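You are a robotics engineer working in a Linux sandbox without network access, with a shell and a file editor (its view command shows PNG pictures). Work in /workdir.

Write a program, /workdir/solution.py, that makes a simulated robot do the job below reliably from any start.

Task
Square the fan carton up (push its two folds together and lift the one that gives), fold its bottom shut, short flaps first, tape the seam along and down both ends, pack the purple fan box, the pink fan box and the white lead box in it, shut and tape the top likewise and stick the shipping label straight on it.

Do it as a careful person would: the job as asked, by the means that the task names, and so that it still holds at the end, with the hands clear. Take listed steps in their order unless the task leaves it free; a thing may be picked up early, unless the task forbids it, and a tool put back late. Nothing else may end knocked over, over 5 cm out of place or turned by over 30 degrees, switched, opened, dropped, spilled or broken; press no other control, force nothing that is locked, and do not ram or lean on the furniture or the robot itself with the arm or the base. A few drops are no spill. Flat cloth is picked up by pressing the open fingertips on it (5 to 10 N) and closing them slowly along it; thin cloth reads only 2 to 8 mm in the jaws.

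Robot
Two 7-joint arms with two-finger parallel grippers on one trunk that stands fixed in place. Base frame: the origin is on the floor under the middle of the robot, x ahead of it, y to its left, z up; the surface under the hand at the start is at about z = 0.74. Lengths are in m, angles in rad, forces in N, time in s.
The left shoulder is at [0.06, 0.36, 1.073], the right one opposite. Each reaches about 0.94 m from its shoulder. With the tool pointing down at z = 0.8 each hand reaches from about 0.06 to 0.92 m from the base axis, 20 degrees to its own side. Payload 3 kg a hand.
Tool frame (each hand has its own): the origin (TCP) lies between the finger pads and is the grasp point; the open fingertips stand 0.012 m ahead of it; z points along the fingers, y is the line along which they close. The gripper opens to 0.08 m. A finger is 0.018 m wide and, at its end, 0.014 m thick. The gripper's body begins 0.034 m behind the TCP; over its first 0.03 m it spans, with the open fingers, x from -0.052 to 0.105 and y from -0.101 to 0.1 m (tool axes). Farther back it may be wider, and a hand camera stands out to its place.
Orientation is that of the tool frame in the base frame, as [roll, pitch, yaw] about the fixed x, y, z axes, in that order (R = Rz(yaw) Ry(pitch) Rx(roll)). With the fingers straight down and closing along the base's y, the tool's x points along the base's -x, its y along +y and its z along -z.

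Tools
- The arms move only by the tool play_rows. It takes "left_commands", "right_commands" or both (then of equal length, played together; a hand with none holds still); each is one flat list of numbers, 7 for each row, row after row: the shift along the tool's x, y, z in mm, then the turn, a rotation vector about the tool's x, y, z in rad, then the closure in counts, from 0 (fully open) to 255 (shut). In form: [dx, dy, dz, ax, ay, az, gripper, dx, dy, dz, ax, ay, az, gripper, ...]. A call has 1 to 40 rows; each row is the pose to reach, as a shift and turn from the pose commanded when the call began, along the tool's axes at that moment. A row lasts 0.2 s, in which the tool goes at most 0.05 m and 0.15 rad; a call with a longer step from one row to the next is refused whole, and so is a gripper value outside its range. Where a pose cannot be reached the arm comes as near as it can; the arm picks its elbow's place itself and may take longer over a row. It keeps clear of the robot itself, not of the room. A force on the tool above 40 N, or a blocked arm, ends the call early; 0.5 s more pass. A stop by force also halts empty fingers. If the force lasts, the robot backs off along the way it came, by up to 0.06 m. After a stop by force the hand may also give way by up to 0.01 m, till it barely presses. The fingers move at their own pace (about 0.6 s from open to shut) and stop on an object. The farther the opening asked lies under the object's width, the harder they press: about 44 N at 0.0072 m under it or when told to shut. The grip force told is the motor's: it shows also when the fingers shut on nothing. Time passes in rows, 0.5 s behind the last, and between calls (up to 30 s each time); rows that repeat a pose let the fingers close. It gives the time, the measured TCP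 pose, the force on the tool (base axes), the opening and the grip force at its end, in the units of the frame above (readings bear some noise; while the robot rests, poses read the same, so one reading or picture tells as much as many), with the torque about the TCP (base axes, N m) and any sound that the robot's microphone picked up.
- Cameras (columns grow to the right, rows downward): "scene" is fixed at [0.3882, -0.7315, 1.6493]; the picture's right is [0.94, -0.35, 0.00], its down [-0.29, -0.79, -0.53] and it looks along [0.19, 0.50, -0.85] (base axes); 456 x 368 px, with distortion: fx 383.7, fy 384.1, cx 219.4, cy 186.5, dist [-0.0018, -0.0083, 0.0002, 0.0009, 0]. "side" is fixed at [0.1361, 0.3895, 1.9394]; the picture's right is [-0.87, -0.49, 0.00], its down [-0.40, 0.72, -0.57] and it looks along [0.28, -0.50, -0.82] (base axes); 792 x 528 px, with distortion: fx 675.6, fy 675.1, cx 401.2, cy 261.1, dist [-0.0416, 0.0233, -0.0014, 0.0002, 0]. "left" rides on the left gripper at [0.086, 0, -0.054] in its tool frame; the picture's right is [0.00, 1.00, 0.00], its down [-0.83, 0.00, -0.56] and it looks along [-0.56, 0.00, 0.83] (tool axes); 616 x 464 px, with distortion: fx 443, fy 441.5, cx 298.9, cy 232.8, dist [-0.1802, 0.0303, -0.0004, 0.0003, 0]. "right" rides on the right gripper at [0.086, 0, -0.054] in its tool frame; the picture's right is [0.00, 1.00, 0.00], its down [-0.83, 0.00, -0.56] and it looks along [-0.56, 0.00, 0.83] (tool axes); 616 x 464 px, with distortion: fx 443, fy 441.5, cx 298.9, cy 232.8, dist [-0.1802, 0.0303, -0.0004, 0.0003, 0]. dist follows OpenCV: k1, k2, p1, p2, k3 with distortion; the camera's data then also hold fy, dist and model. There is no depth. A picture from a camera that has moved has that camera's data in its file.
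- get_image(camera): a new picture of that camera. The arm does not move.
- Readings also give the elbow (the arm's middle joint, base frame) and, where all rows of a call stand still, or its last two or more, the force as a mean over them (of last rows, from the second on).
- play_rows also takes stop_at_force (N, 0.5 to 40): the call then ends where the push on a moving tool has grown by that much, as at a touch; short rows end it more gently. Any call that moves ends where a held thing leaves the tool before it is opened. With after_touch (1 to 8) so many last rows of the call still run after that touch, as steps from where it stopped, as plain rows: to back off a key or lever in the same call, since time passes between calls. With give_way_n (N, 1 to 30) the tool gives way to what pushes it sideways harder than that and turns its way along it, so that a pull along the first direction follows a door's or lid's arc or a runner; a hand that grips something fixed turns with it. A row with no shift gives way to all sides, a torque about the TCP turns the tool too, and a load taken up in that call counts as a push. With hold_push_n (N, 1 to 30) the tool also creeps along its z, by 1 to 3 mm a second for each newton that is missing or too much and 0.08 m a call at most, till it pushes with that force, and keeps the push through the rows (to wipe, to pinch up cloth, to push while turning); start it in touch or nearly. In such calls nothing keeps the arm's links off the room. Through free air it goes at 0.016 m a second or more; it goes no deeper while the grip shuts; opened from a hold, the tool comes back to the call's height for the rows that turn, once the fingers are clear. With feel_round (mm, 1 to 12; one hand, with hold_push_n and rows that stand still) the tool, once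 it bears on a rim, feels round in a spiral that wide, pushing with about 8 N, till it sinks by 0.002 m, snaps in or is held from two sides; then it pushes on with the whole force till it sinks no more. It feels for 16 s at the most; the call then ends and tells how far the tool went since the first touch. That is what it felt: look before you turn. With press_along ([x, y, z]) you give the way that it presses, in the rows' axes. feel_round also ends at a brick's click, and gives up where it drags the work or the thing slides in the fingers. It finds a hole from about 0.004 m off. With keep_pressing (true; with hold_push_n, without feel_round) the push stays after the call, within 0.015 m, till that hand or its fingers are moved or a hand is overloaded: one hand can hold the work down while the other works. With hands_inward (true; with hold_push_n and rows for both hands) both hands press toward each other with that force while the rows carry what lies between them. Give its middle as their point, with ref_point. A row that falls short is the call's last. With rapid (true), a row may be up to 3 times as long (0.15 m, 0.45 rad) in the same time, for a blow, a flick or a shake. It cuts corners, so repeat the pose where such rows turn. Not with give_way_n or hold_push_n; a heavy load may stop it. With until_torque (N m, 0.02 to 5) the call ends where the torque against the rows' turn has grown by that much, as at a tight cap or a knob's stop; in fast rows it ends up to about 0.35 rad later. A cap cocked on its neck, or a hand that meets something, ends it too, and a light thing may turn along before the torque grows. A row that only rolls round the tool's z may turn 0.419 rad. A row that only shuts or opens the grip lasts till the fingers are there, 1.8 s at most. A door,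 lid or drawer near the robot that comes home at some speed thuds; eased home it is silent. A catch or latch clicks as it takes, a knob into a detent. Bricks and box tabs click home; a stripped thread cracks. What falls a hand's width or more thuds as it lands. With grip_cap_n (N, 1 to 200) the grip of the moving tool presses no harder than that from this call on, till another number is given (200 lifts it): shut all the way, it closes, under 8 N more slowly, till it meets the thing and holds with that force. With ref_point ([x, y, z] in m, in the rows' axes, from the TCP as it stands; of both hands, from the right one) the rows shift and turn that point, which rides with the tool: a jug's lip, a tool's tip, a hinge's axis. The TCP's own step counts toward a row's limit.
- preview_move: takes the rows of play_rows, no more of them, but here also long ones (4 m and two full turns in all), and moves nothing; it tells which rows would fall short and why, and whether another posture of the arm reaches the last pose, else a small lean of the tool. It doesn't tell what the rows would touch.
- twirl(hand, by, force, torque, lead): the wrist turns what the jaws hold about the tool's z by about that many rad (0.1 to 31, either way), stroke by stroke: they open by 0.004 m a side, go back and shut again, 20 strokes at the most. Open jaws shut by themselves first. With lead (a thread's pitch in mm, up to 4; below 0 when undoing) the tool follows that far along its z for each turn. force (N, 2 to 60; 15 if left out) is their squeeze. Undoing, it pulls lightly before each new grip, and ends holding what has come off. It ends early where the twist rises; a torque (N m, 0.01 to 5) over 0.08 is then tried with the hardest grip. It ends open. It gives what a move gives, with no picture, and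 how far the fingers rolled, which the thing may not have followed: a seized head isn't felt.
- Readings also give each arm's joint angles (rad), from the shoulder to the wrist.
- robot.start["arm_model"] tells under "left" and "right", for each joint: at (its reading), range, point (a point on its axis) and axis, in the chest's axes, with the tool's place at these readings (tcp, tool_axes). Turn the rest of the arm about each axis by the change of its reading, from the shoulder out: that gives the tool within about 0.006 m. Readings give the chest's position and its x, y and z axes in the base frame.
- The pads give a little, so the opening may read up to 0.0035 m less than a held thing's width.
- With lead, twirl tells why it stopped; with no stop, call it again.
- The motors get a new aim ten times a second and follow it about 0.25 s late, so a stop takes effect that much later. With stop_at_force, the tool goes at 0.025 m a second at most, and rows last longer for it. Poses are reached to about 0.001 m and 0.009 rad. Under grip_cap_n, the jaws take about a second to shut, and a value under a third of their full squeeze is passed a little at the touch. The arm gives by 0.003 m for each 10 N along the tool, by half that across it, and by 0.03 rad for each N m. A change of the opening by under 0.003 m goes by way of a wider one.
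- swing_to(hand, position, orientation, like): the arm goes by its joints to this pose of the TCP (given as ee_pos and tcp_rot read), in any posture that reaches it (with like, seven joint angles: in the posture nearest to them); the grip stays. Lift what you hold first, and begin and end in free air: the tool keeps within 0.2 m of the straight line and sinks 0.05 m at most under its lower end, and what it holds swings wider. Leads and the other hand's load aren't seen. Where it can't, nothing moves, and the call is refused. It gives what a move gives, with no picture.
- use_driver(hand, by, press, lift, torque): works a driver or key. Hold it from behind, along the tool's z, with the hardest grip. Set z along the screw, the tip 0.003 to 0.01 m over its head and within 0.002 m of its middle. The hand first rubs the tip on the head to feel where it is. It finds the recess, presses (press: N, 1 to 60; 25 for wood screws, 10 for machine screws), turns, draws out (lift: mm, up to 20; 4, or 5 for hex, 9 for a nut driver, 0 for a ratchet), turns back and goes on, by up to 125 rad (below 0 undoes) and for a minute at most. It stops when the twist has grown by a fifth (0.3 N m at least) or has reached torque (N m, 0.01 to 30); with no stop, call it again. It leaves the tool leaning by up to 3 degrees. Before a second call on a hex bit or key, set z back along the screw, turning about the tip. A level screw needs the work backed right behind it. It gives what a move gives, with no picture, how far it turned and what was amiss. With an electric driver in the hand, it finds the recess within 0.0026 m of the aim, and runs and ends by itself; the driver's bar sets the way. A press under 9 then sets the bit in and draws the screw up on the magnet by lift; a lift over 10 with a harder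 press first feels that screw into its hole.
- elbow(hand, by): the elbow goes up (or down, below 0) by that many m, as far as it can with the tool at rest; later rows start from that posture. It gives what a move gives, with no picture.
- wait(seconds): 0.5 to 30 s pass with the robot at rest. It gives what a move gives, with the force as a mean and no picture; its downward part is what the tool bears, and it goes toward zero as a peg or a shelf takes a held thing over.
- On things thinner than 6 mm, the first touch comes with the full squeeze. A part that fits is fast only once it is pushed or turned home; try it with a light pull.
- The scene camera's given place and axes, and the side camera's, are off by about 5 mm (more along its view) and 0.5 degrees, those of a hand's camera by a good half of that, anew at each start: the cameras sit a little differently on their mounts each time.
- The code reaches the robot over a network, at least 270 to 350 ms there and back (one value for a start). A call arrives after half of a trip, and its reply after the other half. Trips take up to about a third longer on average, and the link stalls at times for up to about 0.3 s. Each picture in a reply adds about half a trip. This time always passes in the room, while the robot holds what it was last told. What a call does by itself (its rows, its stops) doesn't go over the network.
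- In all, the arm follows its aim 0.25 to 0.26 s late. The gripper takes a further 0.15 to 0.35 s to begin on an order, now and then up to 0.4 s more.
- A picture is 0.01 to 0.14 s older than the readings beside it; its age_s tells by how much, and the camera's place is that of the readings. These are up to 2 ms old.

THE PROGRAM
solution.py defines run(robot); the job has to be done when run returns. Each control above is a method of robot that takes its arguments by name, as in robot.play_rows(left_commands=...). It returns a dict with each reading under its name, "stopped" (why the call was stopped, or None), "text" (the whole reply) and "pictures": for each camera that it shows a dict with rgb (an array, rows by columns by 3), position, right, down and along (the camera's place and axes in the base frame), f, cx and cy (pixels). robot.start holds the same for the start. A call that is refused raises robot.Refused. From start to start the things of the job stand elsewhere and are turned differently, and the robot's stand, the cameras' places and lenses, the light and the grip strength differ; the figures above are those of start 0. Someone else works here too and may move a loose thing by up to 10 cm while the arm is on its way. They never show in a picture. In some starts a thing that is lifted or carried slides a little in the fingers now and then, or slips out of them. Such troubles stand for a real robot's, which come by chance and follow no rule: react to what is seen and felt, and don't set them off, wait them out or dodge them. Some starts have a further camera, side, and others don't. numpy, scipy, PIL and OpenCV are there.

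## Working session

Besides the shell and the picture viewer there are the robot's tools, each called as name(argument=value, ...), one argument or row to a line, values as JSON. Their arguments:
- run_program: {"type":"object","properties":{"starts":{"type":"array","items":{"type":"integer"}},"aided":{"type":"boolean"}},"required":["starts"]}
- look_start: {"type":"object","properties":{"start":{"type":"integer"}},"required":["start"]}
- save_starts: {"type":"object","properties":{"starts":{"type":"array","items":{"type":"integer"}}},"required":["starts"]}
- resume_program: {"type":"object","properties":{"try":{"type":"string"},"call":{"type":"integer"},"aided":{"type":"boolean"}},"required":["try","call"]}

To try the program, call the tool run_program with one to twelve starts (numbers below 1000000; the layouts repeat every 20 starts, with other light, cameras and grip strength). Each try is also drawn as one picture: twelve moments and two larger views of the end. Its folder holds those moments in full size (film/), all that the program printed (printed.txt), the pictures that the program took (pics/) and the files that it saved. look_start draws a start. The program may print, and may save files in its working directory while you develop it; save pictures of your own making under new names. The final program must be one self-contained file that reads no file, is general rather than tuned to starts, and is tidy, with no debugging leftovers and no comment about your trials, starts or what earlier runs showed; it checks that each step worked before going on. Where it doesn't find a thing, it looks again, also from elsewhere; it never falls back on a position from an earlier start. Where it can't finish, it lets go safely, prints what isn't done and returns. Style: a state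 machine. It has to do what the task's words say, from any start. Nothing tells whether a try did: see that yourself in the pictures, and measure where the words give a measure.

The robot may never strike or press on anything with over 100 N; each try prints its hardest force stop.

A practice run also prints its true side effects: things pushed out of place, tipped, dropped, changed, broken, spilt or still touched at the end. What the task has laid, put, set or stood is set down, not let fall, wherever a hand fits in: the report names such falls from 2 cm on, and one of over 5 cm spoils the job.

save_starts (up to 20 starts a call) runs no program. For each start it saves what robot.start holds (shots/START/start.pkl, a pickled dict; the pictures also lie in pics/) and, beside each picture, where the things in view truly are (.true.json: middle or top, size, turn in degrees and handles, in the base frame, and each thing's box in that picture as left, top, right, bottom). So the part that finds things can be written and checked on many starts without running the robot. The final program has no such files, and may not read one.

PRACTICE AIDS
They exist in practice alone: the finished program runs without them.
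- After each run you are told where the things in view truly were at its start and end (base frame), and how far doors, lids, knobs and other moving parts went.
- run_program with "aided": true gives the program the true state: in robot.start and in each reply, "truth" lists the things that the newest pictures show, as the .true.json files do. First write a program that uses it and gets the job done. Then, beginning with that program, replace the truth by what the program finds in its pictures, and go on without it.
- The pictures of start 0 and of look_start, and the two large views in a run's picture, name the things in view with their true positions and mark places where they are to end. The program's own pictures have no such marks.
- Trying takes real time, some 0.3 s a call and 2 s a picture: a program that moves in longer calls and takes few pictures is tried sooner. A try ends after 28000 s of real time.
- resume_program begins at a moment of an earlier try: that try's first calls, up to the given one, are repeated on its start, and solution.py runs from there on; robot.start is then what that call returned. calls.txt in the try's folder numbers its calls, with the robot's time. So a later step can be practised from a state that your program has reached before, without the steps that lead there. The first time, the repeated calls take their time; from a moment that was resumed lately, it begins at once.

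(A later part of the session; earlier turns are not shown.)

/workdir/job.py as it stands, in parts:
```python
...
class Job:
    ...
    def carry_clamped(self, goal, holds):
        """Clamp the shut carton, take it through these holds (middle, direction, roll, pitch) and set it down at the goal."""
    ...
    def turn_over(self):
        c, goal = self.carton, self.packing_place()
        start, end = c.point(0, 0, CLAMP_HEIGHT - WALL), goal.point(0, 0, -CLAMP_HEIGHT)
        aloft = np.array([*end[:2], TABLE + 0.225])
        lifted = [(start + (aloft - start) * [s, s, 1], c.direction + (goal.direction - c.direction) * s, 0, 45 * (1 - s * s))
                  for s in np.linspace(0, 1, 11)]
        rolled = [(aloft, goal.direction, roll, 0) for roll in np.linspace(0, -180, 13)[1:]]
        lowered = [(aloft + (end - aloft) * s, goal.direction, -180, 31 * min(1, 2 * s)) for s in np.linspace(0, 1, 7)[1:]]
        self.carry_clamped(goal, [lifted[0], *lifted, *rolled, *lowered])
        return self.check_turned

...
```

```bash
cd /workdir && cat core.py things.py
```

```text
from collections import Counter
from contextlib import suppress

import cv2
import numpy as np
from scipy.ndimage import binary_fill_holes
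from scipy.spatial.transform import Rotation

# ---------------------------------------------------------------------------
# Geometry. Lengths are in metres, angles in degrees, poses are 4 x 4 matrices.
# ---------------------------------------------------------------------------

X, Y, Z = np.eye(3)
norm = np.linalg.norm
inv = np.linalg.inv


def cos(angle):
    return np.cos(np.radians(angle))


def sin(angle):
    return np.sin(np.radians(angle))


def unit(v):
    return np.asarray(v, float) / norm(v)


def heading(angle):
    """The level unit vector at this bearing."""
    return np.array([cos(angle), sin(angle), 0.0])


def bearing(v):
    return np.degrees(np.arctan2(v[1], v[0]))


def wrap(angle, period=360):
    return (angle + period / 2) % period - period / 2


def rotation(axis, angle):
    return Rotation.from_rotvec(unit(axis) * np.radians(angle)).as_matrix()


def axes(along, side):
    """The orientation whose z is `along` and whose x lies towards `side`."""
    z = unit(along)
    x = unit(side - z * (side @ z))
    return np.column_stack([x, np.cross(z, x), z])


def leaning(side, angle, camera):
    """Fingers down, the camera towards `camera`, then the wrist leant over towards `side`."""
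    return rotation(np.cross(Z, side), angle) @ axes(-Z, camera)


def pose(point=(0, 0, 0), turn=np.eye(3), at=(0, 0, 0)):
    """The pose with orientation `turn` that puts its own point `at` on `point`."""
    result = np.eye(4)
    result[:3, :3] = turn
    result[:3, 3] = np.asarray(point, float) - turn @ np.asarray(at, float)
    return result


def placed(points, p):
    return np.asarray(points) @ p[:3, :3].T + p[:3, 3]


def shifted(p, by):
    return pose(p[:3, 3] + by, p[:3, :3])


def turned(p, axis, angle, about):
    return pose(about, rotation(axis, angle), about) @ p


def step_between(a, b):
    """Shift and rotation vector from pose a to pose b, in the axes of a."""
    return a[:3, :3].T @ (b[:3, 3] - a[:3, 3]), Rotation.from_matrix(a[:3, :3].T @ b[:3, :3]).as_rotvec()


def blend(a, b, share):
    shift, turn = step_between(a, b)
    return a @ pose(shift * share, Rotation.from_rotvec(turn * share).as_matrix())


def resample(paths, longest, widest):
    """Cut paths that are played together into equal numbers of small steps."""
    rows = [[] for _ in paths]
    for k in range(1, max(map(len, paths))):
        legs = [(path[min(k - 1, len(path) - 1)], path[min(k, len(path) - 1)]) for path in paths]
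        steps = [step_between(*leg) for leg in legs]
        count = max(1, int(np.ceil(max(max(norm(d) / longest, norm(a) / widest) for d, a in steps) - 1e-6)))
        for row, leg in zip(rows, legs):
            row += [blend(*leg, i / count) for i in range(1, count + 1)]
    return rows


class Trouble(Exception):
    """A step did not work."""


# ---------------------------------------------------------------------------
# The arms
# ---------------------------------------------------------------------------

HANDS = ('left', 'right')
TIP = 0.012                     # the fingertips, ahead of the tool's origin
FINGER_WIDTH, FINGER_THICKNESS = 0.018, 0.014
WIDE_OPEN = 0.08
WRIST, CAMERA = (0, 0, -0.207), (0.10, 0, -0.07)   # in the tool's frame
HOME = {'left': (0.46, 0.30, 1.33), 'right': (0.48, -0.46, 1.35)}   # of the wrists, where the hands are free to turn
PARKED = {'left': (0.36, 0.58, 1.40), 'right': (0.38, -0.56, 1.40)}  # and where they are out of each other's way
SAFE_HEIGHT = 1.07              # of the tool, over all that stands on the table
PLAN_STEP = (0.04, 0.2)         # metres and radians between the poses of a plan
FIXED_BALLS = 5                 # how many of an arm's balls lie in its foot and shoulder
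HAND_BALLS = np.array([(0, -0.07, -0.07, 0.035), (0, 0.07, -0.07, 0.035), (*CAMERA, 0.02), (0.045, 0.045, -0.13, 0.03),
                       (0, 0, -0.14, 0.046), (0, 0, -0.2, 0.05), (0, 0, -0.245, 0.045)])    # they fill it out: centre, radius


def other(hand):
    return HANDS[hand == 'left']


def hand_balls(*poses):
    return np.vstack([np.column_stack([placed(HAND_BALLS[:, :3], p), HAND_BALLS[:, 3]]) for p in poses])


def gaps(arms, balls):
    """How far each of many arms is from the nearest of these balls."""
    return (norm(arms[:, :, None, :3] - balls[:, :3], axis=3) - arms[:, :, None, 3] - balls[:, 3]).min((1, 2))


class Arm:
    """Kinematics of one arm, worked for many postures at a time."""

    def __init__(self, start, hand):
        model = start['arm_model'][hand]
        chest = pose(start['chest position'], np.array(start['chest axes']).T)
        self.rest = np.array(model['at'])
        self.low, self.high = np.array(model['range']).T
        self.low[3] = 0.5       # the elbow is straight here
        self.points = np.array(model['point']) @ chest[:3, :3].T + chest[:3, 3]
        self.axes = np.array([unit(a) for a in np.array(model['axis']) @ chest[:3, :3].T])
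        tool = np.array(model['tool_axes'])
        self.tool = chest @ pose(model['tcp'], axes(tool[2], tool[0]))
        self.skew = np.cross(np.eye(3), self.axes[:, None])
        self.shoulder = self.points[0]
        self.overhang = CAMERA  # the point of the hand or its load that stands out most, in the tool's frame

    def chain(self, joints):
        """Tool position, tool orientation, joint points and joint axes of each posture."""
        change = (joints - self.rest)[..., None, None]
        turns = np.eye(3) + np.sin(change) * self.skew + (1 - np.cos(change)) * (self.skew @ self.skew)
        turn, shift = np.tile(np.eye(3), (len(joints), 1, 1)), 0
        points, directions = np.empty((2, len(joints), 7, 3))
        for i in range(7):
            points[:, i] = turn @ self.points[i] + shift
            directions[:, i] = turn @ self.axes[i]
            turn = turn @ turns[:, i]
            shift = points[:, i] - turn @ self.points[i]
        return turn @ self.tool[:3, 3] + shift, turn @ self.tool[:3, :3], points, directions

    def solve(self, joints, goal, rounds, moving=np.ones(7)):
        """Bring each posture to the pose with the least joint motion, as the robot does."""
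        for _ in range(rounds):
            place, turn, points, directions = self.chain(joints)
            twist = Rotation.from_matrix(goal[:3, :3] @ turn.transpose(0, 2, 1)).as_rotvec()
            error = np.hstack([goal[:3, 3] - place, 0.3 * twist])
            levers = np.dstack([np.cross(directions, place[:, None] - points), 0.3 * directions]) * moving[:, None]
            square = levers.transpose(0, 2, 1) @ levers + 1e-4 * np.eye(6)
            change = (levers @ np.linalg.solve(square, error[..., None]))[..., 0]
            change /= np.maximum(1, np.abs(change).max(1, keepdims=True) / 0.5)
            joints = np.clip(joints + change, self.low, self.high)
        return joints, norm(error, axis=1), points, directions

    def balls(self, points, directions):
        """Balls that fill out the arm in each posture, from its foot to the wrist."""
        shoulder, upper, elbow, wrist = points[:, 0], points[:, 2], points[:, 3], points[:, 4]
        forearm, inward = -np.sign(self.shoulder[1]) * directions[:, 4:6].transpose(1, 0, 2)
        balls = [*[(shoulder - Z * down, 0.065) for down in (0.2, 0.1)],
                 *[(shoulder + directions[:, 1] * out, 0.072) for out in (-0.07, 0, 0.07)],
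                 *[(shoulder + (upper - shoulder) * share, 0.065) for share in (0.35, 0.65, 1)], (elbow, 0.09),
                 *[(wrist - forearm * back + inward * out, radius) for back, out, radius in
                   ((0.3, 0, 0.06), (0.22, 0.01, 0.06), (0.14, 0.07, 0.035), (0.07, 0.085, 0.035), (0, 0.08, 0.042), (0, 0, 0.053))]]
        return np.stack([np.column_stack([centre, np.full(len(centre), radius)]) for centre, radius in balls], axis=1)

    def best_posture(self, rows, obstacles):
        """The posture from which these poses follow best, the strain of it, and the arm's balls at each pose.

        Strain grows as joints near their ends, and as the arm nears each pose's obstacles or what its hand carries,
        and as the elbow sinks, swings round or sticks out.
        """
        seeds = np.array([[0, 0.2, swivel, 2, twist, 1.2, roll] for swivel in np.linspace(-1.8, 1.8, 13)
                          for twist in (-2, -0.7, 0.7, 2) for roll in (-2.6, -0.8, 1)])
        first, error, _, _ = self.solve(seeds, rows[0], 25, moving=np.array([1, 1, 0, 1, 1, 1, 1]))
        first = first[error < 1e-3]
        if not len(first):
            return None, np.inf, [np.empty((0, 4))] * len(rows)
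        joints = first = first[np.unique(first.round(1), axis=0, return_index=True)[1]]
        worst, trail = np.zeros((8, len(first))), []
        for goal, others in zip(rows, obstacles):
            joints, error, points, directions = self.solve(joints, goal, 3)
            margin = np.minimum(joints - self.low, self.high - joints).min(1)
            elbow, wrist, arm = points[:, 3], points[:, 4], self.balls(points, directions)
            own_room = gaps(arm[:, :12], np.array([[*placed(self.overhang, goal), 0]]))
            sideways = np.cross(wrist - self.shoulder, Z)
            swung = abs(((elbow - self.shoulder) * sideways).sum(1)) / norm(sideways, axis=1)
            worst = np.maximum(worst, [1 - margin / 0.45, error / 0.004, (0.08 - gaps(arm, others)) / 0.04, (0.07 - own_room) / 0.03,
                                       (self.shoulder[2] + 0.12 - elbow[:, 2]) / 0.2, swung / 0.35, abs(joints - first)[:, 2] - 1.5,
                                       (abs(elbow[:, 1]) - np.maximum(0.56, abs(wrist[:, 1]))) / 0.06])
            trail.append(arm)
        strain = (worst ** 2).sum(0) + 0.03 * first[:, 2] ** 2 + 0.01 * first[:, 4] ** 2
        best = np.argmin(strain)
        return first[best], strain[best], [arm[best] for arm in trail]


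class Hands:
    """Both hands: what they were last told, what they read, and the moves that the job is made of."""

    def __init__(self, robot):
        self.robot = robot
        self.reply = robot.start
        self.arms = {hand: Arm(robot.start, hand) for hand in HANDS}
        self.aim = {hand: self.measured(hand) for hand in HANDS}
        self.opening = {hand: self.gap(hand) for hand in HANDS}
        self.home = dict(HOME)
        self.heard = []

    def measured(self, hand):
        turn = Rotation.from_euler('xyz', self.reply[hand + '_tcp_rot']).as_matrix()
        return pose(self.reply[hand + '_ee_pos'], turn)

    def force(self, hand):
        return np.array(self.reply[hand + '_force'])

    def torque(self, hand):
        return np.array(self.reply[hand + '_moment'])

    def gap(self, hand):
        return self.reply[hand + '_finger_gap']

    def holds(self, hand, width):
        return max(width - 0.004, 0.0015) < self.gap(hand) < width + 0.004

    def wait(self, seconds):
        self.reply = self.robot.wait(seconds=seconds)

    def move(self, left=None, right=None, speed=0.2, spin=0.65, dwell=0, **options):
        """Take either hand or both through a pose or a list of poses. Tells whether a touch ended it."""
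        goals = {hand: path for hand, path in zip(HANDS, (left, right)) if path is not None}
        paths = [[self.aim[hand]] + (path if isinstance(path, list) else [path]) for hand, path in goals.items()]
        rows = [row + row[-1:] * dwell for row in resample(paths, speed * 0.2, spin * 0.2)]
        for first in range(0, len(rows[0]), 40):
            if self._play({hand: row[first:first + 40] for hand, row in zip(goals, rows)}, options):
                return True
        return False

    def _play(self, rows, options):
        commands = {}
        for hand, poses in rows.items():
            closure = round(255 * float(np.clip(1 - self.opening[hand] / WIDE_OPEN, 0, 1)))
            steps = [step_between(self.aim[hand], p) for p in poses]
            commands[hand + '_commands'] = [float(v) for d, a in steps for v in (*(d * 1000), *a, closure)]
        self.reply = self.robot.play_rows(**commands, **options)
        stopped, text = self.reply['stopped'], self.reply['text']
        self.heard += self.reply.get('heard', '').split(', ')
        touched = bool(stopped) and 'as much as was asked' in text
        for hand, poses in rows.items():
            if touched:
                way = poses[-1][:3, 3] - self.aim[hand][:3, 3]
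                gone = (self.measured(hand)[:3, 3] - self.aim[hand][:3, 3]) @ way / max(way @ way, 1e-9)
                self.aim[hand] = blend(self.aim[hand], poses[-1], gone)
            else:
                self.aim[hand] = poses[-1]
        if stopped:
            self.settle(*(set(HANDS) - set(rows)))
        if (stopped and not touched) or 'out of reach' in text or 'leant' in text:
            self.settle(*(HANDS if 'is now the measured one' in text else rows))
            raise Trouble('a move was cut short: %s' % (stopped or 'out of reach'))
        return touched

    def settle(self, *hands):
        """Count further moves from where the hands really are."""
        for hand in hands:
            self.aim[hand] = self.measured(hand)

    def shift(self, left=None, right=None, **options):
        """Move either hand or both by a vector."""
        goals = {hand: shifted(self.aim[hand], by) for hand, by in zip(HANDS, (left, right)) if by is not None}
        return self.move(**goals, **options)

    def touch(self, force, left=None, right=None):
        """Move on by a vector, at the most, until something is met. Tells whether it was."""
        return self.shift(left, right, speed=0.02, stop_at_force=force)

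    def bear(self, force, reach, push=None, stiffness=2500, **ways):
        """Move either hand or both on along their ways till they push with this force. Tells how far that was.

        Unlike a touch, this leaves the other hand's push as it is.
        """
        gone = 0
        while gone < reach:
            missing = force - (push() if push else np.mean([-self.force(hand) @ way for hand, way in ways.items()]))
            if missing < min(0.12 * force, 1.5):
                return gone
            step = min(missing / stiffness, reach - gone + 1e-4)
            self.shift(**{hand: way * step for hand, way in ways.items()}, speed=0.03, dwell=2)
            gone += step
        raise Trouble('nothing to press on for: %s' % ' and '.join(ways))

    def grip(self, left=None, right=None, squeeze=200):
        """Set the opening of either hand or both, standing still."""
        hands = {hand: gap for hand, gap in zip(HANDS, (left, right)) if gap is not None}
        self.opening.update(hands)
        self.move(**{hand: self.aim[hand] for hand in hands}, dwell=2, grip_cap_n=squeeze)

    def round_trips(self, paths):
        """The poses in which the hands go from home along their paths, in step, and back."""
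        length = max(map(len, paths.values()))
        trips = [[pose(self.home[hand], path[0][:3, :3], WRIST), *path, *path[-1:] * (length - len(path)),
                  pose(self.home[hand], path[-1][:3, :3], WRIST)] for hand, path in paths.items()]
        return {hand: trip[:1] + rows for hand, trip, rows in zip(paths, trips, resample(trips, *PLAN_STEP))}

    def plan(self, clear_of=(), later=(), **paths):
        """For each hand: its pose at home, the posture to begin its path in, and the strain.

        A single hand keeps clear of the resting arm, and of that hand's poses `clear_of`.
        Its path goes on through the poses `later`, by which time that arm has left.
        """
        trips, plans = self.round_trips({hand: [*path, *later] for hand, path in paths.items()}), {}
        if len(paths) == 1:
            (hand, rows), = trips.items()
            resting = self.arms[other(hand)]
            arm, = resting.balls(*resting.chain(np.array([self.reply[other(hand) + '_joint angles']]))[2:])
            early = len(resample([[rows[0], *paths[hand]]], *PLAN_STEP)[0]) if later else len(rows)
            obstacles = [np.vstack([arm if k <= early else arm[:FIXED_BALLS], hand_balls(self.aim[other(hand)], *clear_of)])
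                         for k in range(len(rows))]
            return {hand: (rows[0], *self.arms[hand].best_posture(rows, obstacles)[:2])}
        trail = [np.empty((0, 4))] * len(trips['left'])
        for hand in ('right', 'left', 'right'):
            obstacles = [np.vstack([arm, hand_balls(p)]) for arm, p in zip(trail, trips[other(hand)])]
            posture, strain, trail = self.arms[hand].best_posture(trips[hand], obstacles)
            plans[hand] = (trips[hand][0], posture, strain)
        return plans

    def strain(self, hand, path):
        """How hard a path is for one arm while the other is parked."""
        rows = self.round_trips({hand: path})[hand]
        return self.arms[hand].best_posture(rows, [np.array([[*PARKED[other(hand)], 0.1]])] * len(rows))[1]

    def park(self, hand):
        self.prepare(**{hand: [pose(PARKED[hand], axes(-Z, -X), WRIST)]})

    def go_home(self, *hands):
        self.move(**{hand: pose(self.home[hand], self.aim[hand][:3, :3], WRIST) for hand in hands})

    def retreat(self, *hands):
        """Back off, rise and go home, as far as each can be done; where no straight way leads home, swing there."""
        with suppress(Trouble):
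            self.shift(**{hand: Z * 0.01 - self.aim[hand][:3, 2] * 0.03 for hand in hands}, speed=0.05)
        with suppress(Trouble):
            self.shift(**{hand: Z * np.clip(SAFE_HEIGHT - self.aim[hand][2, 3], 0.001, 0.25) for hand in hands}, speed=0.1)
        try:
            self.go_home(*hands)
        except Trouble:
            for hand in hands:
                goal = pose(self.home[hand], axes(-Z, -X), WRIST)
                self.swing(hand, goal, self.plan(**{hand: [goal]})[hand][1])

    def prepare(self, clear_of=(), later=(), **paths):
        """By way of home, bring each hand to the first pose of its path, in a posture that suits all of it."""
        self.go_home(*paths)
        for hand, (home, posture, _) in self.plan(clear_of, later, **paths).items():
            self.swing(hand, home, posture)
        self.move(**{hand: path[0] for hand, path in paths.items()}, dwell=2)

    def swing(self, hand, goal, posture):
        if posture is None:
            raise Trouble('the %s arm has no posture for its next step' % hand)
        angles = (Rotation.from_rotvec([1e-4, 2e-4, 0]) * Rotation.from_matrix(goal[:3, :3])).as_euler('xyz')
        self.reply = self.robot.swing_to(hand=hand, position=goal[:3, 3].tolist(), orientation=angles.tolist(),
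                                         like=posture.tolist())
        self.aim[hand] = goal
        if self.reply['stopped']:
            self.settle(*HANDS)
            raise Trouble('a swing was cut short: %s' % self.reply['stopped'])


# ---------------------------------------------------------------------------
# The things of the job. The place of one that lies on the table is (x, y, bearing).
# ---------------------------------------------------------------------------

TABLE = 0.74
LENGTH, WIDTH = 0.24, 0.20      # of the carton's panels
HALF_LENGTH, HALF_WIDTH = 0.1218, 0.1018    # from its middle to the middle of the card
CARD = 0.0035
OUTER_LENGTH, OUTER_WIDTH = HALF_LENGTH + CARD / 2, HALF_WIDTH + CARD / 2
WALL, FLAP = 0.094, 0.10        # between the short flaps' hinges; from hinge to tip
RIM_UPSIDE_DOWN, RIM_UPRIGHT = 0.198, 0.0998    # height of the short flaps' hinges
LONG_HINGE = 0.004              # the long flaps' hinges, over those of the short ones
LID = LONG_HINGE + CARD / 2     # the face of the shut long flaps, likewise
FLAT_HALF = (LENGTH + WIDTH) / 2
# How far the near, far, left and right flap are folded in; those that were let go half way have sprung back.
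OPEN, SHUT, SPRUNG = (0, 0, 0, 0), (), [(88, 88, 40, 0), (88, 88, 40, 40)]

ROLL, ROLLER = 0.055, 0.0135    # radii of the gun's roll of tape and of its roller
ROLLER_FROM_ROLL = np.array([0.107, -0.060, 0.029])     # from under the roll's middle, as the gun lies
GUN_GRIP = pose((-0.178, 0.033, 0), np.diag([-1.0, 1, -1]))     # the tool, in the roller's frame
HANDLE_WIDTH = 0.022
GRIP_STIFFNESS = 25             # N m for each radian that the gun is twisted in the jaws
HANDLE_END = (0.119, 0, 0)      # in the tool's frame

BOXES = {'purple': (0.178, 0.054, 0.076), 'pink': (0.178, 0.054, 0.076), 'white': (0.10, 0.04, 0.04)}
LABEL_LENGTH, LABEL_WIDTH, FEEDER_HEIGHT = 0.114, 0.092, 0.075


def cuboid(low, high):
    return np.array([(x, y, z) for z in (low[2], high[2]) for x in (low[0], high[0]) for y in (low[1], high[1])])


def block(length, width, top, foot=0):
    return cuboid((-length / 2, -width / 2, foot), (length / 2, width / 2, top))


def disc(radius, height):
    return np.array([heading(angle) * radius + Z * height for angle in range(0, 360, 15)])


def lying(place):
    return pose((place[0], place[1], TABLE), axes(Z, heading(place[2])))


def alike(place, another, distance, angle):
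    return norm((place - another) / [distance, distance, angle]) < 1


HANDLE = cuboid((-0.19, -0.038, 0.016), (-0.059, -0.016, 0.044))
# The convex parts with which each thing takes up room on the table; the label's is its feeder.
BULK = {'gun': [HANDLE, disc(ROLL, 0), cuboid((0, -0.074, 0), (0.121, -0.03, 0))],
        'label': [cuboid((-0.086, -0.06, 0), (0.057, 0.06, 0))],
        **{name: [block(*size)] for name, size in BOXES.items()}}
LABEL_WAY = cuboid((0.05, -0.05, 0), (0.22, 0.035, 0))     # what the hand needs ahead of the feeder


def rim_points(parts, place):
    """Points every few millimetres round the footprints of these parts."""
    points = []
    for part in parts:
        ring = cv2.convexHull(placed(part, lying(place))[:, :2].astype(np.float32))[:, 0]
        points += [np.linspace(a, b, int(norm(b - a) / 0.005) + 2) for a, b in zip(ring, np.roll(ring, -1, axis=0))]
    return np.vstack(points)


class Carton:
    """A standing carton. `end` points along the seam towards the robot, `side` across it to the right."""

    def __init__(self, x, y, direction, corner, rim):
        self.place, self.rim = np.array([x, y, direction, corner]), rim
        self.middle, self.direction, self.corner = np.array([x, y, TABLE]), direction, corner
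        self.end, self.side = heading(direction), heading(direction + corner)

    def point(self, along, across, up):
        """A point by its distances from the middle of the rim."""
        return self.middle + along * self.end + across * self.side + (self.rim + up) * Z

    def towards(self, goal, share):
        """The carton on its way to another place."""
        return Carton(*(self.place + (goal.place - self.place) * share), goal.rim)

    def walls(self):
        return np.array([self.point(*corner) for corner in block(2 * OUTER_LENGTH, 2 * OUTER_WIDTH, LID, -self.rim)])

    def flaps(self, angles):
        """The near, far, left and right flap, each folded in by its angle."""
        near, far, left, right = angles
        short = [[self.point(sign * (HALF_LENGTH - r * sin(angle)), across, r * cos(angle))
                  for r in (0, FLAP) for across in (-WIDTH / 2, WIDTH / 2)] for sign, angle in ((1, near), (-1, far))]
        long = [[self.point(along, sign * (HALF_WIDTH - r * sin(angle)), LONG_HINGE + r * cos(angle))
                 for r in (0, FLAP) for along in (-LENGTH / 2, LENGTH / 2)] for sign, angle in ((-1, left), (1, right))]
        return list(np.array(short + long))

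    def room(self, points, spots=None):
        """How far the nearest of these points is from its footprint, or from the area between spots (along, across)."""
        corners = self.walls() if spots is None else np.array([self.point(*spot, 0) for spot in spots])
        ring = cv2.convexHull(corners[:, :2].astype(np.float32))
        return min(-cv2.pointPolygonTest(ring, (float(x), float(y)), True) for x, y in points)
```

```bash
cd /workdir && python3 - <<'E'
s=open('job.py').read()
s=s.replace("self.carry_clamped(goal, [lifted[0], *lifted, *rolled, *lowered])","self.carry_clamped(goal, [(start, c.direction, 0, 45), *lifted, *rolled, *lowered])")
open('job.py','w').write(s)
E
python3 trace.py 049_start27 92 112 x; python3 trace.py 049_start27 170 182 x; python3 trace.py 049_start38 160 175 x; ls runs/049_start27 runs/049_start27/film; cat runs/049_start27/printed.txt | head -50
```

```text
92 prepare(clear_of, **paths)| L F0,1,14 g80 428,-132,958 R F0,0,-0 g55 478,-455,1172 | bbf=90 fbf=90 lbf=90 lw=88 rbf=90 c415,-15,891/-140/90 
93 swing prepare(clear_of, **paths)| L F1,0,14 g80 428,-132,958 R F-0,-1,0 g55 480,-460,1173 
94 prepare(clear_of, **paths)| L F1,0,14 g80 428,-132,958 R F-0,-0,1 g55 396,-541,1030 
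96 move(**{hand: path[1] for hand, pa| L F-0,0,15 g80 428,-132,958 R F-0,0,0 g55 426,-538,839 
98 move(right=grip, speed=0.06)| L F-1,0,14 g80 428,-132,958 R F-1,-0,-0 g55 427,-535,769 
99 grip(right=0)| L F-0,-0,14 g80 428,-132,958 R F1,1,0 g22 426,-535,769 
101 shift(right=Z * 0.08, speed=0.06)| L F0,0,15 g80 428,-132,958 R F0,-1,-4 g22 427,-535,849 
102 move(right=path[0], speed=0.1, spi| L F1,-2,5 g80 428,-132,960 R F0,1,1 g0 429,-448,1014 | bbf=89 fbf=89 lbf=90 lw=88 rbf=90 c415,-15,891/-140/90 !!stopped in row 11 (right hand): the held thing left the tool; the commanded pose is now the measured one
103 grip(**{hand: min(gap(hand) + 0.01| L F-1,0,4 g80 428,-132,960 R F0,0,-0 g16 428,-448,1014 
104 retreat(*free)| L F-0,-1,5 g80 428,-132,960 R F-0,0,-0 g16 438,-460,1051 
105 retreat(*free)| L F-1,-2,5 g80 428,-132,960 R F-0,-1,0 g16 438,-459,1070 
106 retreat(*free)| L F0,-1,4 g80 428,-132,960 R F-0,0,-0 g16 414,-385,1200 
107 prepare(clear_of, **paths)| L F-1,1,5 g80 428,-132,960 R F0,0,0 g56 414,-384,1200 
108 swing prepare(clear_of, **paths)| L F0,1,6 g80 428,-132,960 R F-0,0,-0 g56 481,-460,1173 
109 prepare(clear_of, **paths)| L F-0,-0,5 g80 428,-132,960 R F-0,1,-1 g56 399,-539,1029 
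111 prepare(clear_of, **paths)| L F1,-1,5 g80 428,-132,960 R F0,-0,-0 g56 478,-458,1173 
112 swing prepare(clear_of, **paths)| L F-1,0,5 g80 428,-132,960 R F0,0,0 g56 480,-460,1173 
170 swing park('left')| L F-0,0,0 g80 460,300,1123 R F-0,1,-4 g22 348,-201,1185 | bbf=90 fbf=90 ftf=3 lbf=90 lw=88 rbf=90 c415,-14,891/-139/90 
171 park('left')| L F0,-0,-0 g80 360,579,1193 R F0,-0,-4 g22 348,-201,1185 
172 move(right=gun_aloft(), speed=0.15| R F0,-0,-4 g22 428,-261,1380 
173 prepare(right=[above, grip])| R F-0,1,-4 g22 428,-261,1380 
174 swing prepare(right=[above, grip])| R F-0,0,-4 g22 480,-460,1173 
175 prepare(right=[above, grip])| L F3,-2,0 g80 362,576,1193 R F0,-1,-2 g0 443,-514,928 !!heard: thud !!stopped in row 8 (right hand): the held thing left the tool; the commanded pose is now the measured one
176 grip(**{hand: min(gap(hand) + 0.01| L F1,0,0 g80 360,578,1193 R F0,-1,-0 g16 442,-512,930 
177 retreat(*free)| L F-0,-1,1 g80 359,578,1233 R F-1,0,-1 g16 442,-512,969 
178 retreat(*free)| L F-0,-1,-0 g80 360,579,1234 R F0,-0,-1 g16 442,-512,1072 
179 retreat(*free)| L F1,0,-0 g80 459,303,1123 R F1,-1,-0 g16 477,-457,1174 
180 prepare(**{hand: [p] for hand, p i| L F0,1,-0 g80 459,304,1123 R F-0,-0,-0 g16 476,-457,1174 
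181 swing prepare(**{hand: [p] for hand, p i| R F0,1,0 g16 480,-456,1173 
182 swing prepare(**{hand: [p] for hand, p i| L F-0,0,-0 g80 462,297,1123 
160 move(left=[shifted(aim['left'], Z | L F0,-0,-1 g80 448,-63,1038 R F-0,-0,-4 g22 394,-249,1185 | bbf=90 fbf=90 lbf=90 lw=88 rbf=90 c491,-73,891/-149/90 
161 park('left')| L F-1,0,-0 g80 500,234,1138 R F-0,0,-4 g22 394,-250,1185 
162 swing park('left')| L F1,0,0 g80 460,300,1123 R F-1,0,-4 g22 394,-250,1185 
163 park('left')| L F0,-0,-0 g80 359,581,1192 R F1,0,-4 g22 394,-250,1185 
164 move(right=gun_aloft(), speed=0.15| R F0,0,-4 g22 427,-276,1380 
165 prepare(right=[above, grip])| R F0,1,-4 g22 427,-275,1380 
166 swing prepare(right=[above, grip])| R F0,-1,-4 g22 480,-475,1173 
167 prepare(right=[above, grip])| R F2,1,-0 g0 657,-635,872 !!heard: thud !!stopped in row 12 (right hand): the held thing left the tool; the commanded pose is now the measured one
168 grip(**{hand: min(gap(hand) + 0.01| L F-0,0,0 g80 359,580,1192 R F-0,-0,-0 g16 654,-637,870 
169 retreat(*free)| L F0,-0,0 g80 359,580,1232 R F1,0,0 g16 655,-636,910 
170 retreat(*free)| L F0,-0,0 g80 360,580,1234 R F-0,0,0 g16 656,-637,1068 
171 retreat(*free)| L F1,0,1 g80 460,300,1122 R F-0,0,-0 g16 481,-475,1174 
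172 prepare(**{hand: [p] for hand, p i| L F0,-1,-1 g80 459,299,1122 R F-0,-1,1 g16 480,-476,1174 
173 swing prepare(**{hand: [p] for hand, p i| R F-0,-0,0 g16 480,-471,1173 
174 swing prepare(**{hand: [p] for hand, p i| L F1,-0,1 g80 466,291,1123 
175 prepare(**{hand: [p] for hand, p i| L F0,0,-2 g80 441,-32,1310 R F0,-0,-0 g16 526,-311,1306 
runs/049_start27:
calls.txt
film
film.png
finds.pkl
log.pkl
pics
printed.txt
solution.py
states.txt

runs/049_start27/film:
00_0s.png
01_23s.png
02_51s.png
03_84s.png
04_119s.png
05_152s.png
06_193s.png
07_244s.png
08_309s.png
09_383s.png
10_480s.png
11_591s.png
#102   start_tape failed: a move was cut short: stopped in row 11 (right hand): the held thing left the tool; the commanded pose is now the measured one
#126    pivot -0.7
#175   return_gun failed: a move was cut short: stopped in row 8 (right hand): the held thing left the tool; the commanded pose is now the measured one
#196    taped True
#202   turn_over failed: the carton is not clamped
#218   turn_over failed: the carton is not clamped
#234   turn_over failed: the carton is not clamped
#250   turn_over failed: the carton is not clamped
#264 Not done: pack the purple box; pack the pink box; pack the white box; shut and tape the top; stick the label on.
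```

```bash
cd /workdir && cat eyes.py dev.py mk.sh trace.py
```

```text
class Eyes:
    """Finds things with the hands' cameras, and remembers where they were last seen."""

    def __init__(self, robot, hands):
        self.robot, self.hands = robot, hands
        self.grey, self.places, self.edge, self.latest = {}, {}, None, []
        self.mounts = {hand: Mount() for hand in HANDS}

    def shoot(self, *hands):
        pictures = []
        for hand in hands:
            data = self.robot.get_image(camera=hand)['pictures'][hand]
            if hand not in self.grey:
                self.grey[hand] = table_tone(data['rgb'])
            picture = Picture(data, self.mounts[hand], self.grey[hand], self.hands.gap(hand))
            if len(picture.mount.views) < 7:
                picture.mount.learn(picture)
            pictures.append(picture)
        self.latest = pictures
        return pictures

    def look(self, **poses):
        self.hands.prepare(**{hand: [p] for hand, p in poses.items()})
        return self.shoot(*poses)

    def lookout(self, hand, target, side, height, tilt):
        """A pose for looking at a point from about this bearing, drawn in towards the shoulder as far as need be."""
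        offset = heading(side) * height * np.tan(np.radians(tilt))
        reach = (target + offset - self.hands.arms[hand].shoulder) * [1, 1, 0]
        offset -= reach * max(0, 1 - 0.46 / norm(reach))
        return watching(target, unit(offset), height, np.degrees(np.arctan2(norm(offset), height)))

    def spot(self, name, pictures, guess, reach, sweep, least=0.62):
        """Tells whether the pictures show the thing round the guess, and notes its place."""
        place, sureness = SHAPES[name].find(pictures, guess, reach, sweep)
        if sureness > max(least, 0.78 * (name == 'white')):
            self.places[name] = place
            return True
        return False

    def survey(self):
        """Find the table's edge and everything that the job needs."""
        self.places.clear()
        for ahead, aside in ((0.53, 0), (0.64, 0.07), (0.46, -0.07)):
            pictures = self.look(left=watching(np.array([ahead, aside + 0.14, TABLE]), -X, 0.72, 10),
                                 right=watching(np.array([ahead, aside - 0.42, TABLE]), -X, 0.72, 10))
            self.look(left=watching(np.array([ahead + 0.03, 0.10, TABLE]), heading(100), 0.55, 22),
                      right=watching(np.array([ahead + 0.05, -0.32, TABLE]), heading(265), 0.55, 20))
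            self.edge = self.edge or table_edge(pictures)
            for name, (x, y, direction), reach, sweep in (
                    ('flat', (0.18, -0.28, -90), (0.15, 0.3), 40), ('gun', (0.25, -0.58, 0), (0.2, 0.3), 60),
                    ('label', (0.32, 0.08, 180), (0.15, 0.3), 60), *[(box, (0.18, 0.12, 180), (0.2, 0.4), 90) for box in BOXES]):
                if self.edge and name not in self.places:
                    self.spot(name, pictures, (self.edge + x, y, direction), reach, sweep)
            if len(self.places) == len(SHAPES):
                return
        raise Trouble('not found: %s' % ', '.join(set(SHAPES) - set(self.places)))

    def search(self, name, hand):
        """Look for a thing that is not where it was, from one side after another."""
        last = self.places[name]
        for side in (180, 130, 230):
            if self.spot(name, self.look(**{hand: self.lookout(hand, lying(last)[:3, 3], side, 0.62, 14)}), last, 0.25, 90):
                return
        raise Trouble('not found: %s' % name)

    def unmoved(self, name, pictures):
        last = self.places[name]
        place, seen = SHAPES[name].fit(pictures, last, (0.012, 0.008, 0.005))
        return seen > 0.45 and alike(place, last, 0.008, 3)

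    def views(self, carton, height, hands=HANDS):
        """Sets of pictures of the standing carton, each from other sides."""
        for turn, up in ((0, height), (20, 0.52), (-20, 0.52)):
            sides = {'left': 125 + turn, 'right': 265 + turn}
            yield self.look(**{hand: self.lookout(hand, carton.point(0, 0, 0), sides[hand], up, 29) for hand in hands})

    def carton(self, guess, *states):
        """The standing carton, measured near where it should be, and which of these states its flaps are in; or None."""
        for pictures in self.views(guess, 0.42 if states == (SHUT,) else 0.48):
            fits = [(*Shape.carton(guess.rim, flaps is SHUT).find(pictures, [*guess.place, *flaps], 0.12, 30), flaps) for flaps in states]
            place, sureness, flaps = max(fits, key=lambda fit: fit[1])
            if sureness > 0.62:
                return Carton(*place[:4], guess.rim), flaps
        return None, None

    def seam(self, guess):
        """The carton, measured by its seam, while the left hand holds it shut."""
        for pictures in self.views(guess, 0.42, ['right']):
            place, sureness = Shape.carton(guess.rim, True).find(pictures, guess.place, 0.05, 15)
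            found = sureness > 0.5 and seam_of(pictures[0], Carton(*place, guess.rim))
            if found:
                return found
        raise Trouble('the flaps are not shut')

    def handle_widths(self):
        """How wide the gun's handle looks in the right hand, at a few places along it."""
        picture, = self.shoot('right')
        grid = np.dstack(np.broadcast_arrays(np.linspace(0.058, 0.075, 9)[:, None], np.arange(-0.018, 0.018, 0.0001), -0.015))
        return (picture.sample(picture.likeness('red'), placed(grid, self.hands.measured('right'))) > 0.5).sum(1)

    def taped(self, carton):
        """Tells whether tape runs along the seam in the latest pictures, and down both ends."""
        seam = carton.point(np.linspace(-0.115, 0.115, 24)[:, None], 0, LID)
        found = [np.any([picture.tape_on(seam, carton.side) for picture in self.latest], axis=0)]
        self.hands.park('left')
        for sign, beyond, height in ((1, 0.12, 0.5), (-1, 0.075, 0.38)):
            wall = carton.point(sign * OUTER_LENGTH, 0, LID - np.linspace(0.010, 0.034, 7)[:, None])
            offset, height = sign * carton.end * beyond + carton.side * 0.14, TABLE + height - wall[3, 2]
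            view = watching(wall[3], unit(offset), height, np.degrees(np.arctan2(norm(offset), height)))
            picture, = self.look(right=turned(view, Y, 12 * sign, placed(LENS, view)))
            found.append(picture.tape_on(wall, carton.side))
        return min(map(np.mean, found)) > 0.8

    def inside(self, carton, name, end):
        """Tells whether the latest pictures show this box in the carton, at its far end (-1), middle (0) or near end (1)."""
        length, width, height = BOXES[name]
        top = [carton.point(end * (LENGTH - width) / 2 + along * width, across * length, height - WALL)
               for along in np.linspace(-0.4, 0.4, 9) for across in np.linspace(-0.45, 0.45, 19)]
        return min(picture.share('card', top) for picture in self.latest) < 0.75

    def label_on(self, carton, across):
        """How far askew the label is on the shut carton in the latest pictures; or None if it is not there."""
        height = carton.rim + LID
        shape = Shape.rigid('white', block(LABEL_LENGTH, LABEL_WIDTH, height + 0.0001, height))
        place, sureness = shape.find(self.latest, (*carton.point(0, across, 0)[:2], carton.direction), 0.05, 30)
        return place[2] - carton.direction if sureness > 0.62 else None

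_run=run
def run(robot):
    import pickle, builtins, sys, linecache, traceback
    np.set_printoptions(precision=4, suppress=True, linewidth=160)
    class Proxy:
        def __init__(s):
            s.Refused=robot.Refused; s.old=[]; s.f=open('log.pkl','wb'); s.n=0; s.truth={}
            if REPLAY:
                with open('/workdir/runs/%s/log.pkl'%REPLAY[0],'rb') as f:
                    for i in range(REPLAY[1]+1): s.old.append(pickle.load(f))
                s.start=pickle.loads(s.old[0][2])
            else:
                s.start=robot.start
                if 'arm_model' not in s.start: s.start=dict(s.start,arm_model=pickle.load(open('/workdir/shots/6/start.pkl','rb'))['arm_model'])
            s.keep('start',{},s.start)
        def keep(s,name,kw,r):
            f=sys._getframe(2); where=[]
            while f:
                if type(f.f_locals.get('self')).__name__ not in('Hands','Arm') and f.f_code.co_name not in('run','<module>','attempt','att','wrapped','g') and f.f_globals is globals(): where.append((f.f_code.co_name,f.f_lineno))
                f=f.f_back
            if isinstance(r,dict):
                for t in r.get('truth',[]): s.truth[t['name']]=t
            pickle.dump((name,dict(kw,where=where),pickle.dumps(r)),s.f); s.f.flush()
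        def __getattr__(s,name):
            def call(**kw):
                s.n+=1
                if s.n<len(s.old):
                    nm,k,r=s.old[s.n]; r=pickle.loads(r)
                    if nm!=name: raise SystemExit('replay diverged at %d: %s was %s'%(s.n,name,nm))
                    for a in kw:
                        if a.endswith('commands') and (a not in k or len(k[a])!=len(kw[a]) or np.abs(np.array(k[a])-kw[a]).max()>0.05): _print('replay differs at',s.n)
                else:
                    try: r=getattr(robot,name)(**kw)
                    except robot.Refused as e: r=str(e)
                s.keep(name,kw,r)
                if isinstance(r,str): raise robot.Refused(r)
                return r
            return call
    _print=builtins.print
    px=Proxy()
    def quiet(*a,**k):
        if px.n>=len(px.old): _print('#%d'%px.n,*a,**k)
    globals()['print']=quiet
    _find=Shape.find; notes=open('finds.pkl','wb')
    def find(s,pictures,guess,*a,**k):
        r=_find(s,pictures,guess,*a,**k); f=sys._getframe(1)
        pickle.dump((px.n,f.f_code.co_name,f.f_locals.get('name','carton'),np.array(guess),r,dict(px.truth)),notes); notes.flush()
        return r
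    Shape.find=find
    if LENIENT:
        def lenient(ok,why):
            if not ok: print('WARN',why)
        globals()['require']=lenient
    def watch(name,forced):
        f=getattr(Eyes,name)
        def g(*a):
            r=f(*a); print('  ',name,r)
            return forced if name in FORCED else r
        setattr(Eyes,name,g)
    watch('taped',True); watch('inside',True); watch('label_on',0)
    _hp=handle_pivot
    def hp(*a): r=_hp(*a); print('   pivot %.1f'%r); return r
    globals()['handle_pivot']=hp
    _att=attempt
    def att(action):
        def wrapped():
            try: return action()
            except Exception as e:
                if not isinstance(e,(Trouble,robot.Refused)): print(traceback.format_exc()[-600:])
                raise
        wrapped.__name__=action.__name__
        return _att(wrapped)
    globals()['attempt']=att
    def quiet(*a,**k):
        if len(a)==1 and hasattr(Job,str(a[0])): open('states.txt','a').write('%d %s\n'%(px.n,a[0]))
        else: _print('#%d'%px.n,*a,**k)
    globals()['print']=quiet
    try: _run(px)
    except (Trouble,robot.Refused) as e:
        print('ABORT',e)
        try: px.get_image(camera='side')
        except robot.Refused: pass
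#!/bin/bash
cd /workdir
{ cat ${SRC:-core.py things.py sight.py eyes.py job.py}; if [ -n "$1" ]; then echo "REPLAY=('$(basename $(ls -d runs/$1*))',$2)"; else echo "REPLAY=None"; fi; echo "LENIENT=${LENIENT:-0}"; echo "FORCED='${FORCED}'"; cat dev.py; } > solution.py
python3 -m py_compile solution.py
"""trace.py RUN [from to] [q]"""
import sys,glob,pickle,re,numpy as np
def load(run):
    d=glob.glob('/workdir/runs/%s*'%run)[0]; f=open(d+'/log.pkl','rb'); out=[]
    while True:
        try: n,kw,r=pickle.load(f)
        except EOFError: return d,out
        out.append((n,kw,pickle.loads(r)))
if __name__=='__main__':
    d,L=load(sys.argv[1]); src=open(d+'/solution.py').read().split('\n'); a=[int(x) for x in sys.argv[2:] if x.lstrip('-').isdigit()]; a=(a+[0,10**6][len(a):]); T={}; last=''
    if a[0]<0: a[0]+=len(L)
    for i,(n,kw,r) in enumerate(L):
        if isinstance(r,dict):
            for t in r.get('truth',[]): T[t['name']]=t
        if not a[0]<=i<=a[1] or n=='start': continue
        w=kw.get('where',[]); line=src[w[0][1]-1].strip().replace('hands.','').replace('self.','')[:34] if w else ''
        if isinstance(r,str): print(i,n,line,'REFUSED',r); continue
        if n=='get_image':
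            if 'p' in sys.argv[2:]: print(i,'pic',kw['camera'])
            continue
        o='%d %s%s|'%(i,'' if n=='play_rows' else n[:5]+' ',line)
        for h in('left','right'):
            if h+'_commands' in kw or kw.get('hand')==h or np.linalg.norm(r[h+'_force'])>2.5:
                o+=' %s F%s g%.0f'%(h[0].upper(),','.join('%.0f'%x for x in r[h+'_force']),r[h+'_finger_gap']*1000)
                if 'x' in sys.argv[2:]: o+=' '+','.join('%.0f'%(x*1000) for x in r[h+'_ee_pos'])
                if 'q' in sys.argv[2:]: o+=' q'+','.join('%.1f'%x for x in r[h+'_joint angles'])
                if 'm' in sys.argv[2:]: o+=' M'+','.join('%.2f'%x for x in r[h+'_moment'])
        s=' '.join(''.join(w[0] for w in k.split()[2:])+'=%.0f'%t['now'] for k,t in sorted(T.items()) if abs(t.get('now',0))>2.5 and 'back wall' not in k and 'right wall' not in k)
        if 'fan carton' in T: c=T['fan carton']; s+=' c%s/%d/%d'%(','.join('%.0f'%(x*1000) for x in c['centre']),c['yaw'],c['tilt'])
        if s!=last: o+=' | '+s; last=s
        ex=[l for l in r['text'].split('\n') if not l.startswith(('t:','left_','right_','chest','left joints','right joints','stops so far','head'))]
        print(o,' '.join('TOUCH' if 'as much as was asked' in l else '!!'+l[:170] for l in ex))
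```

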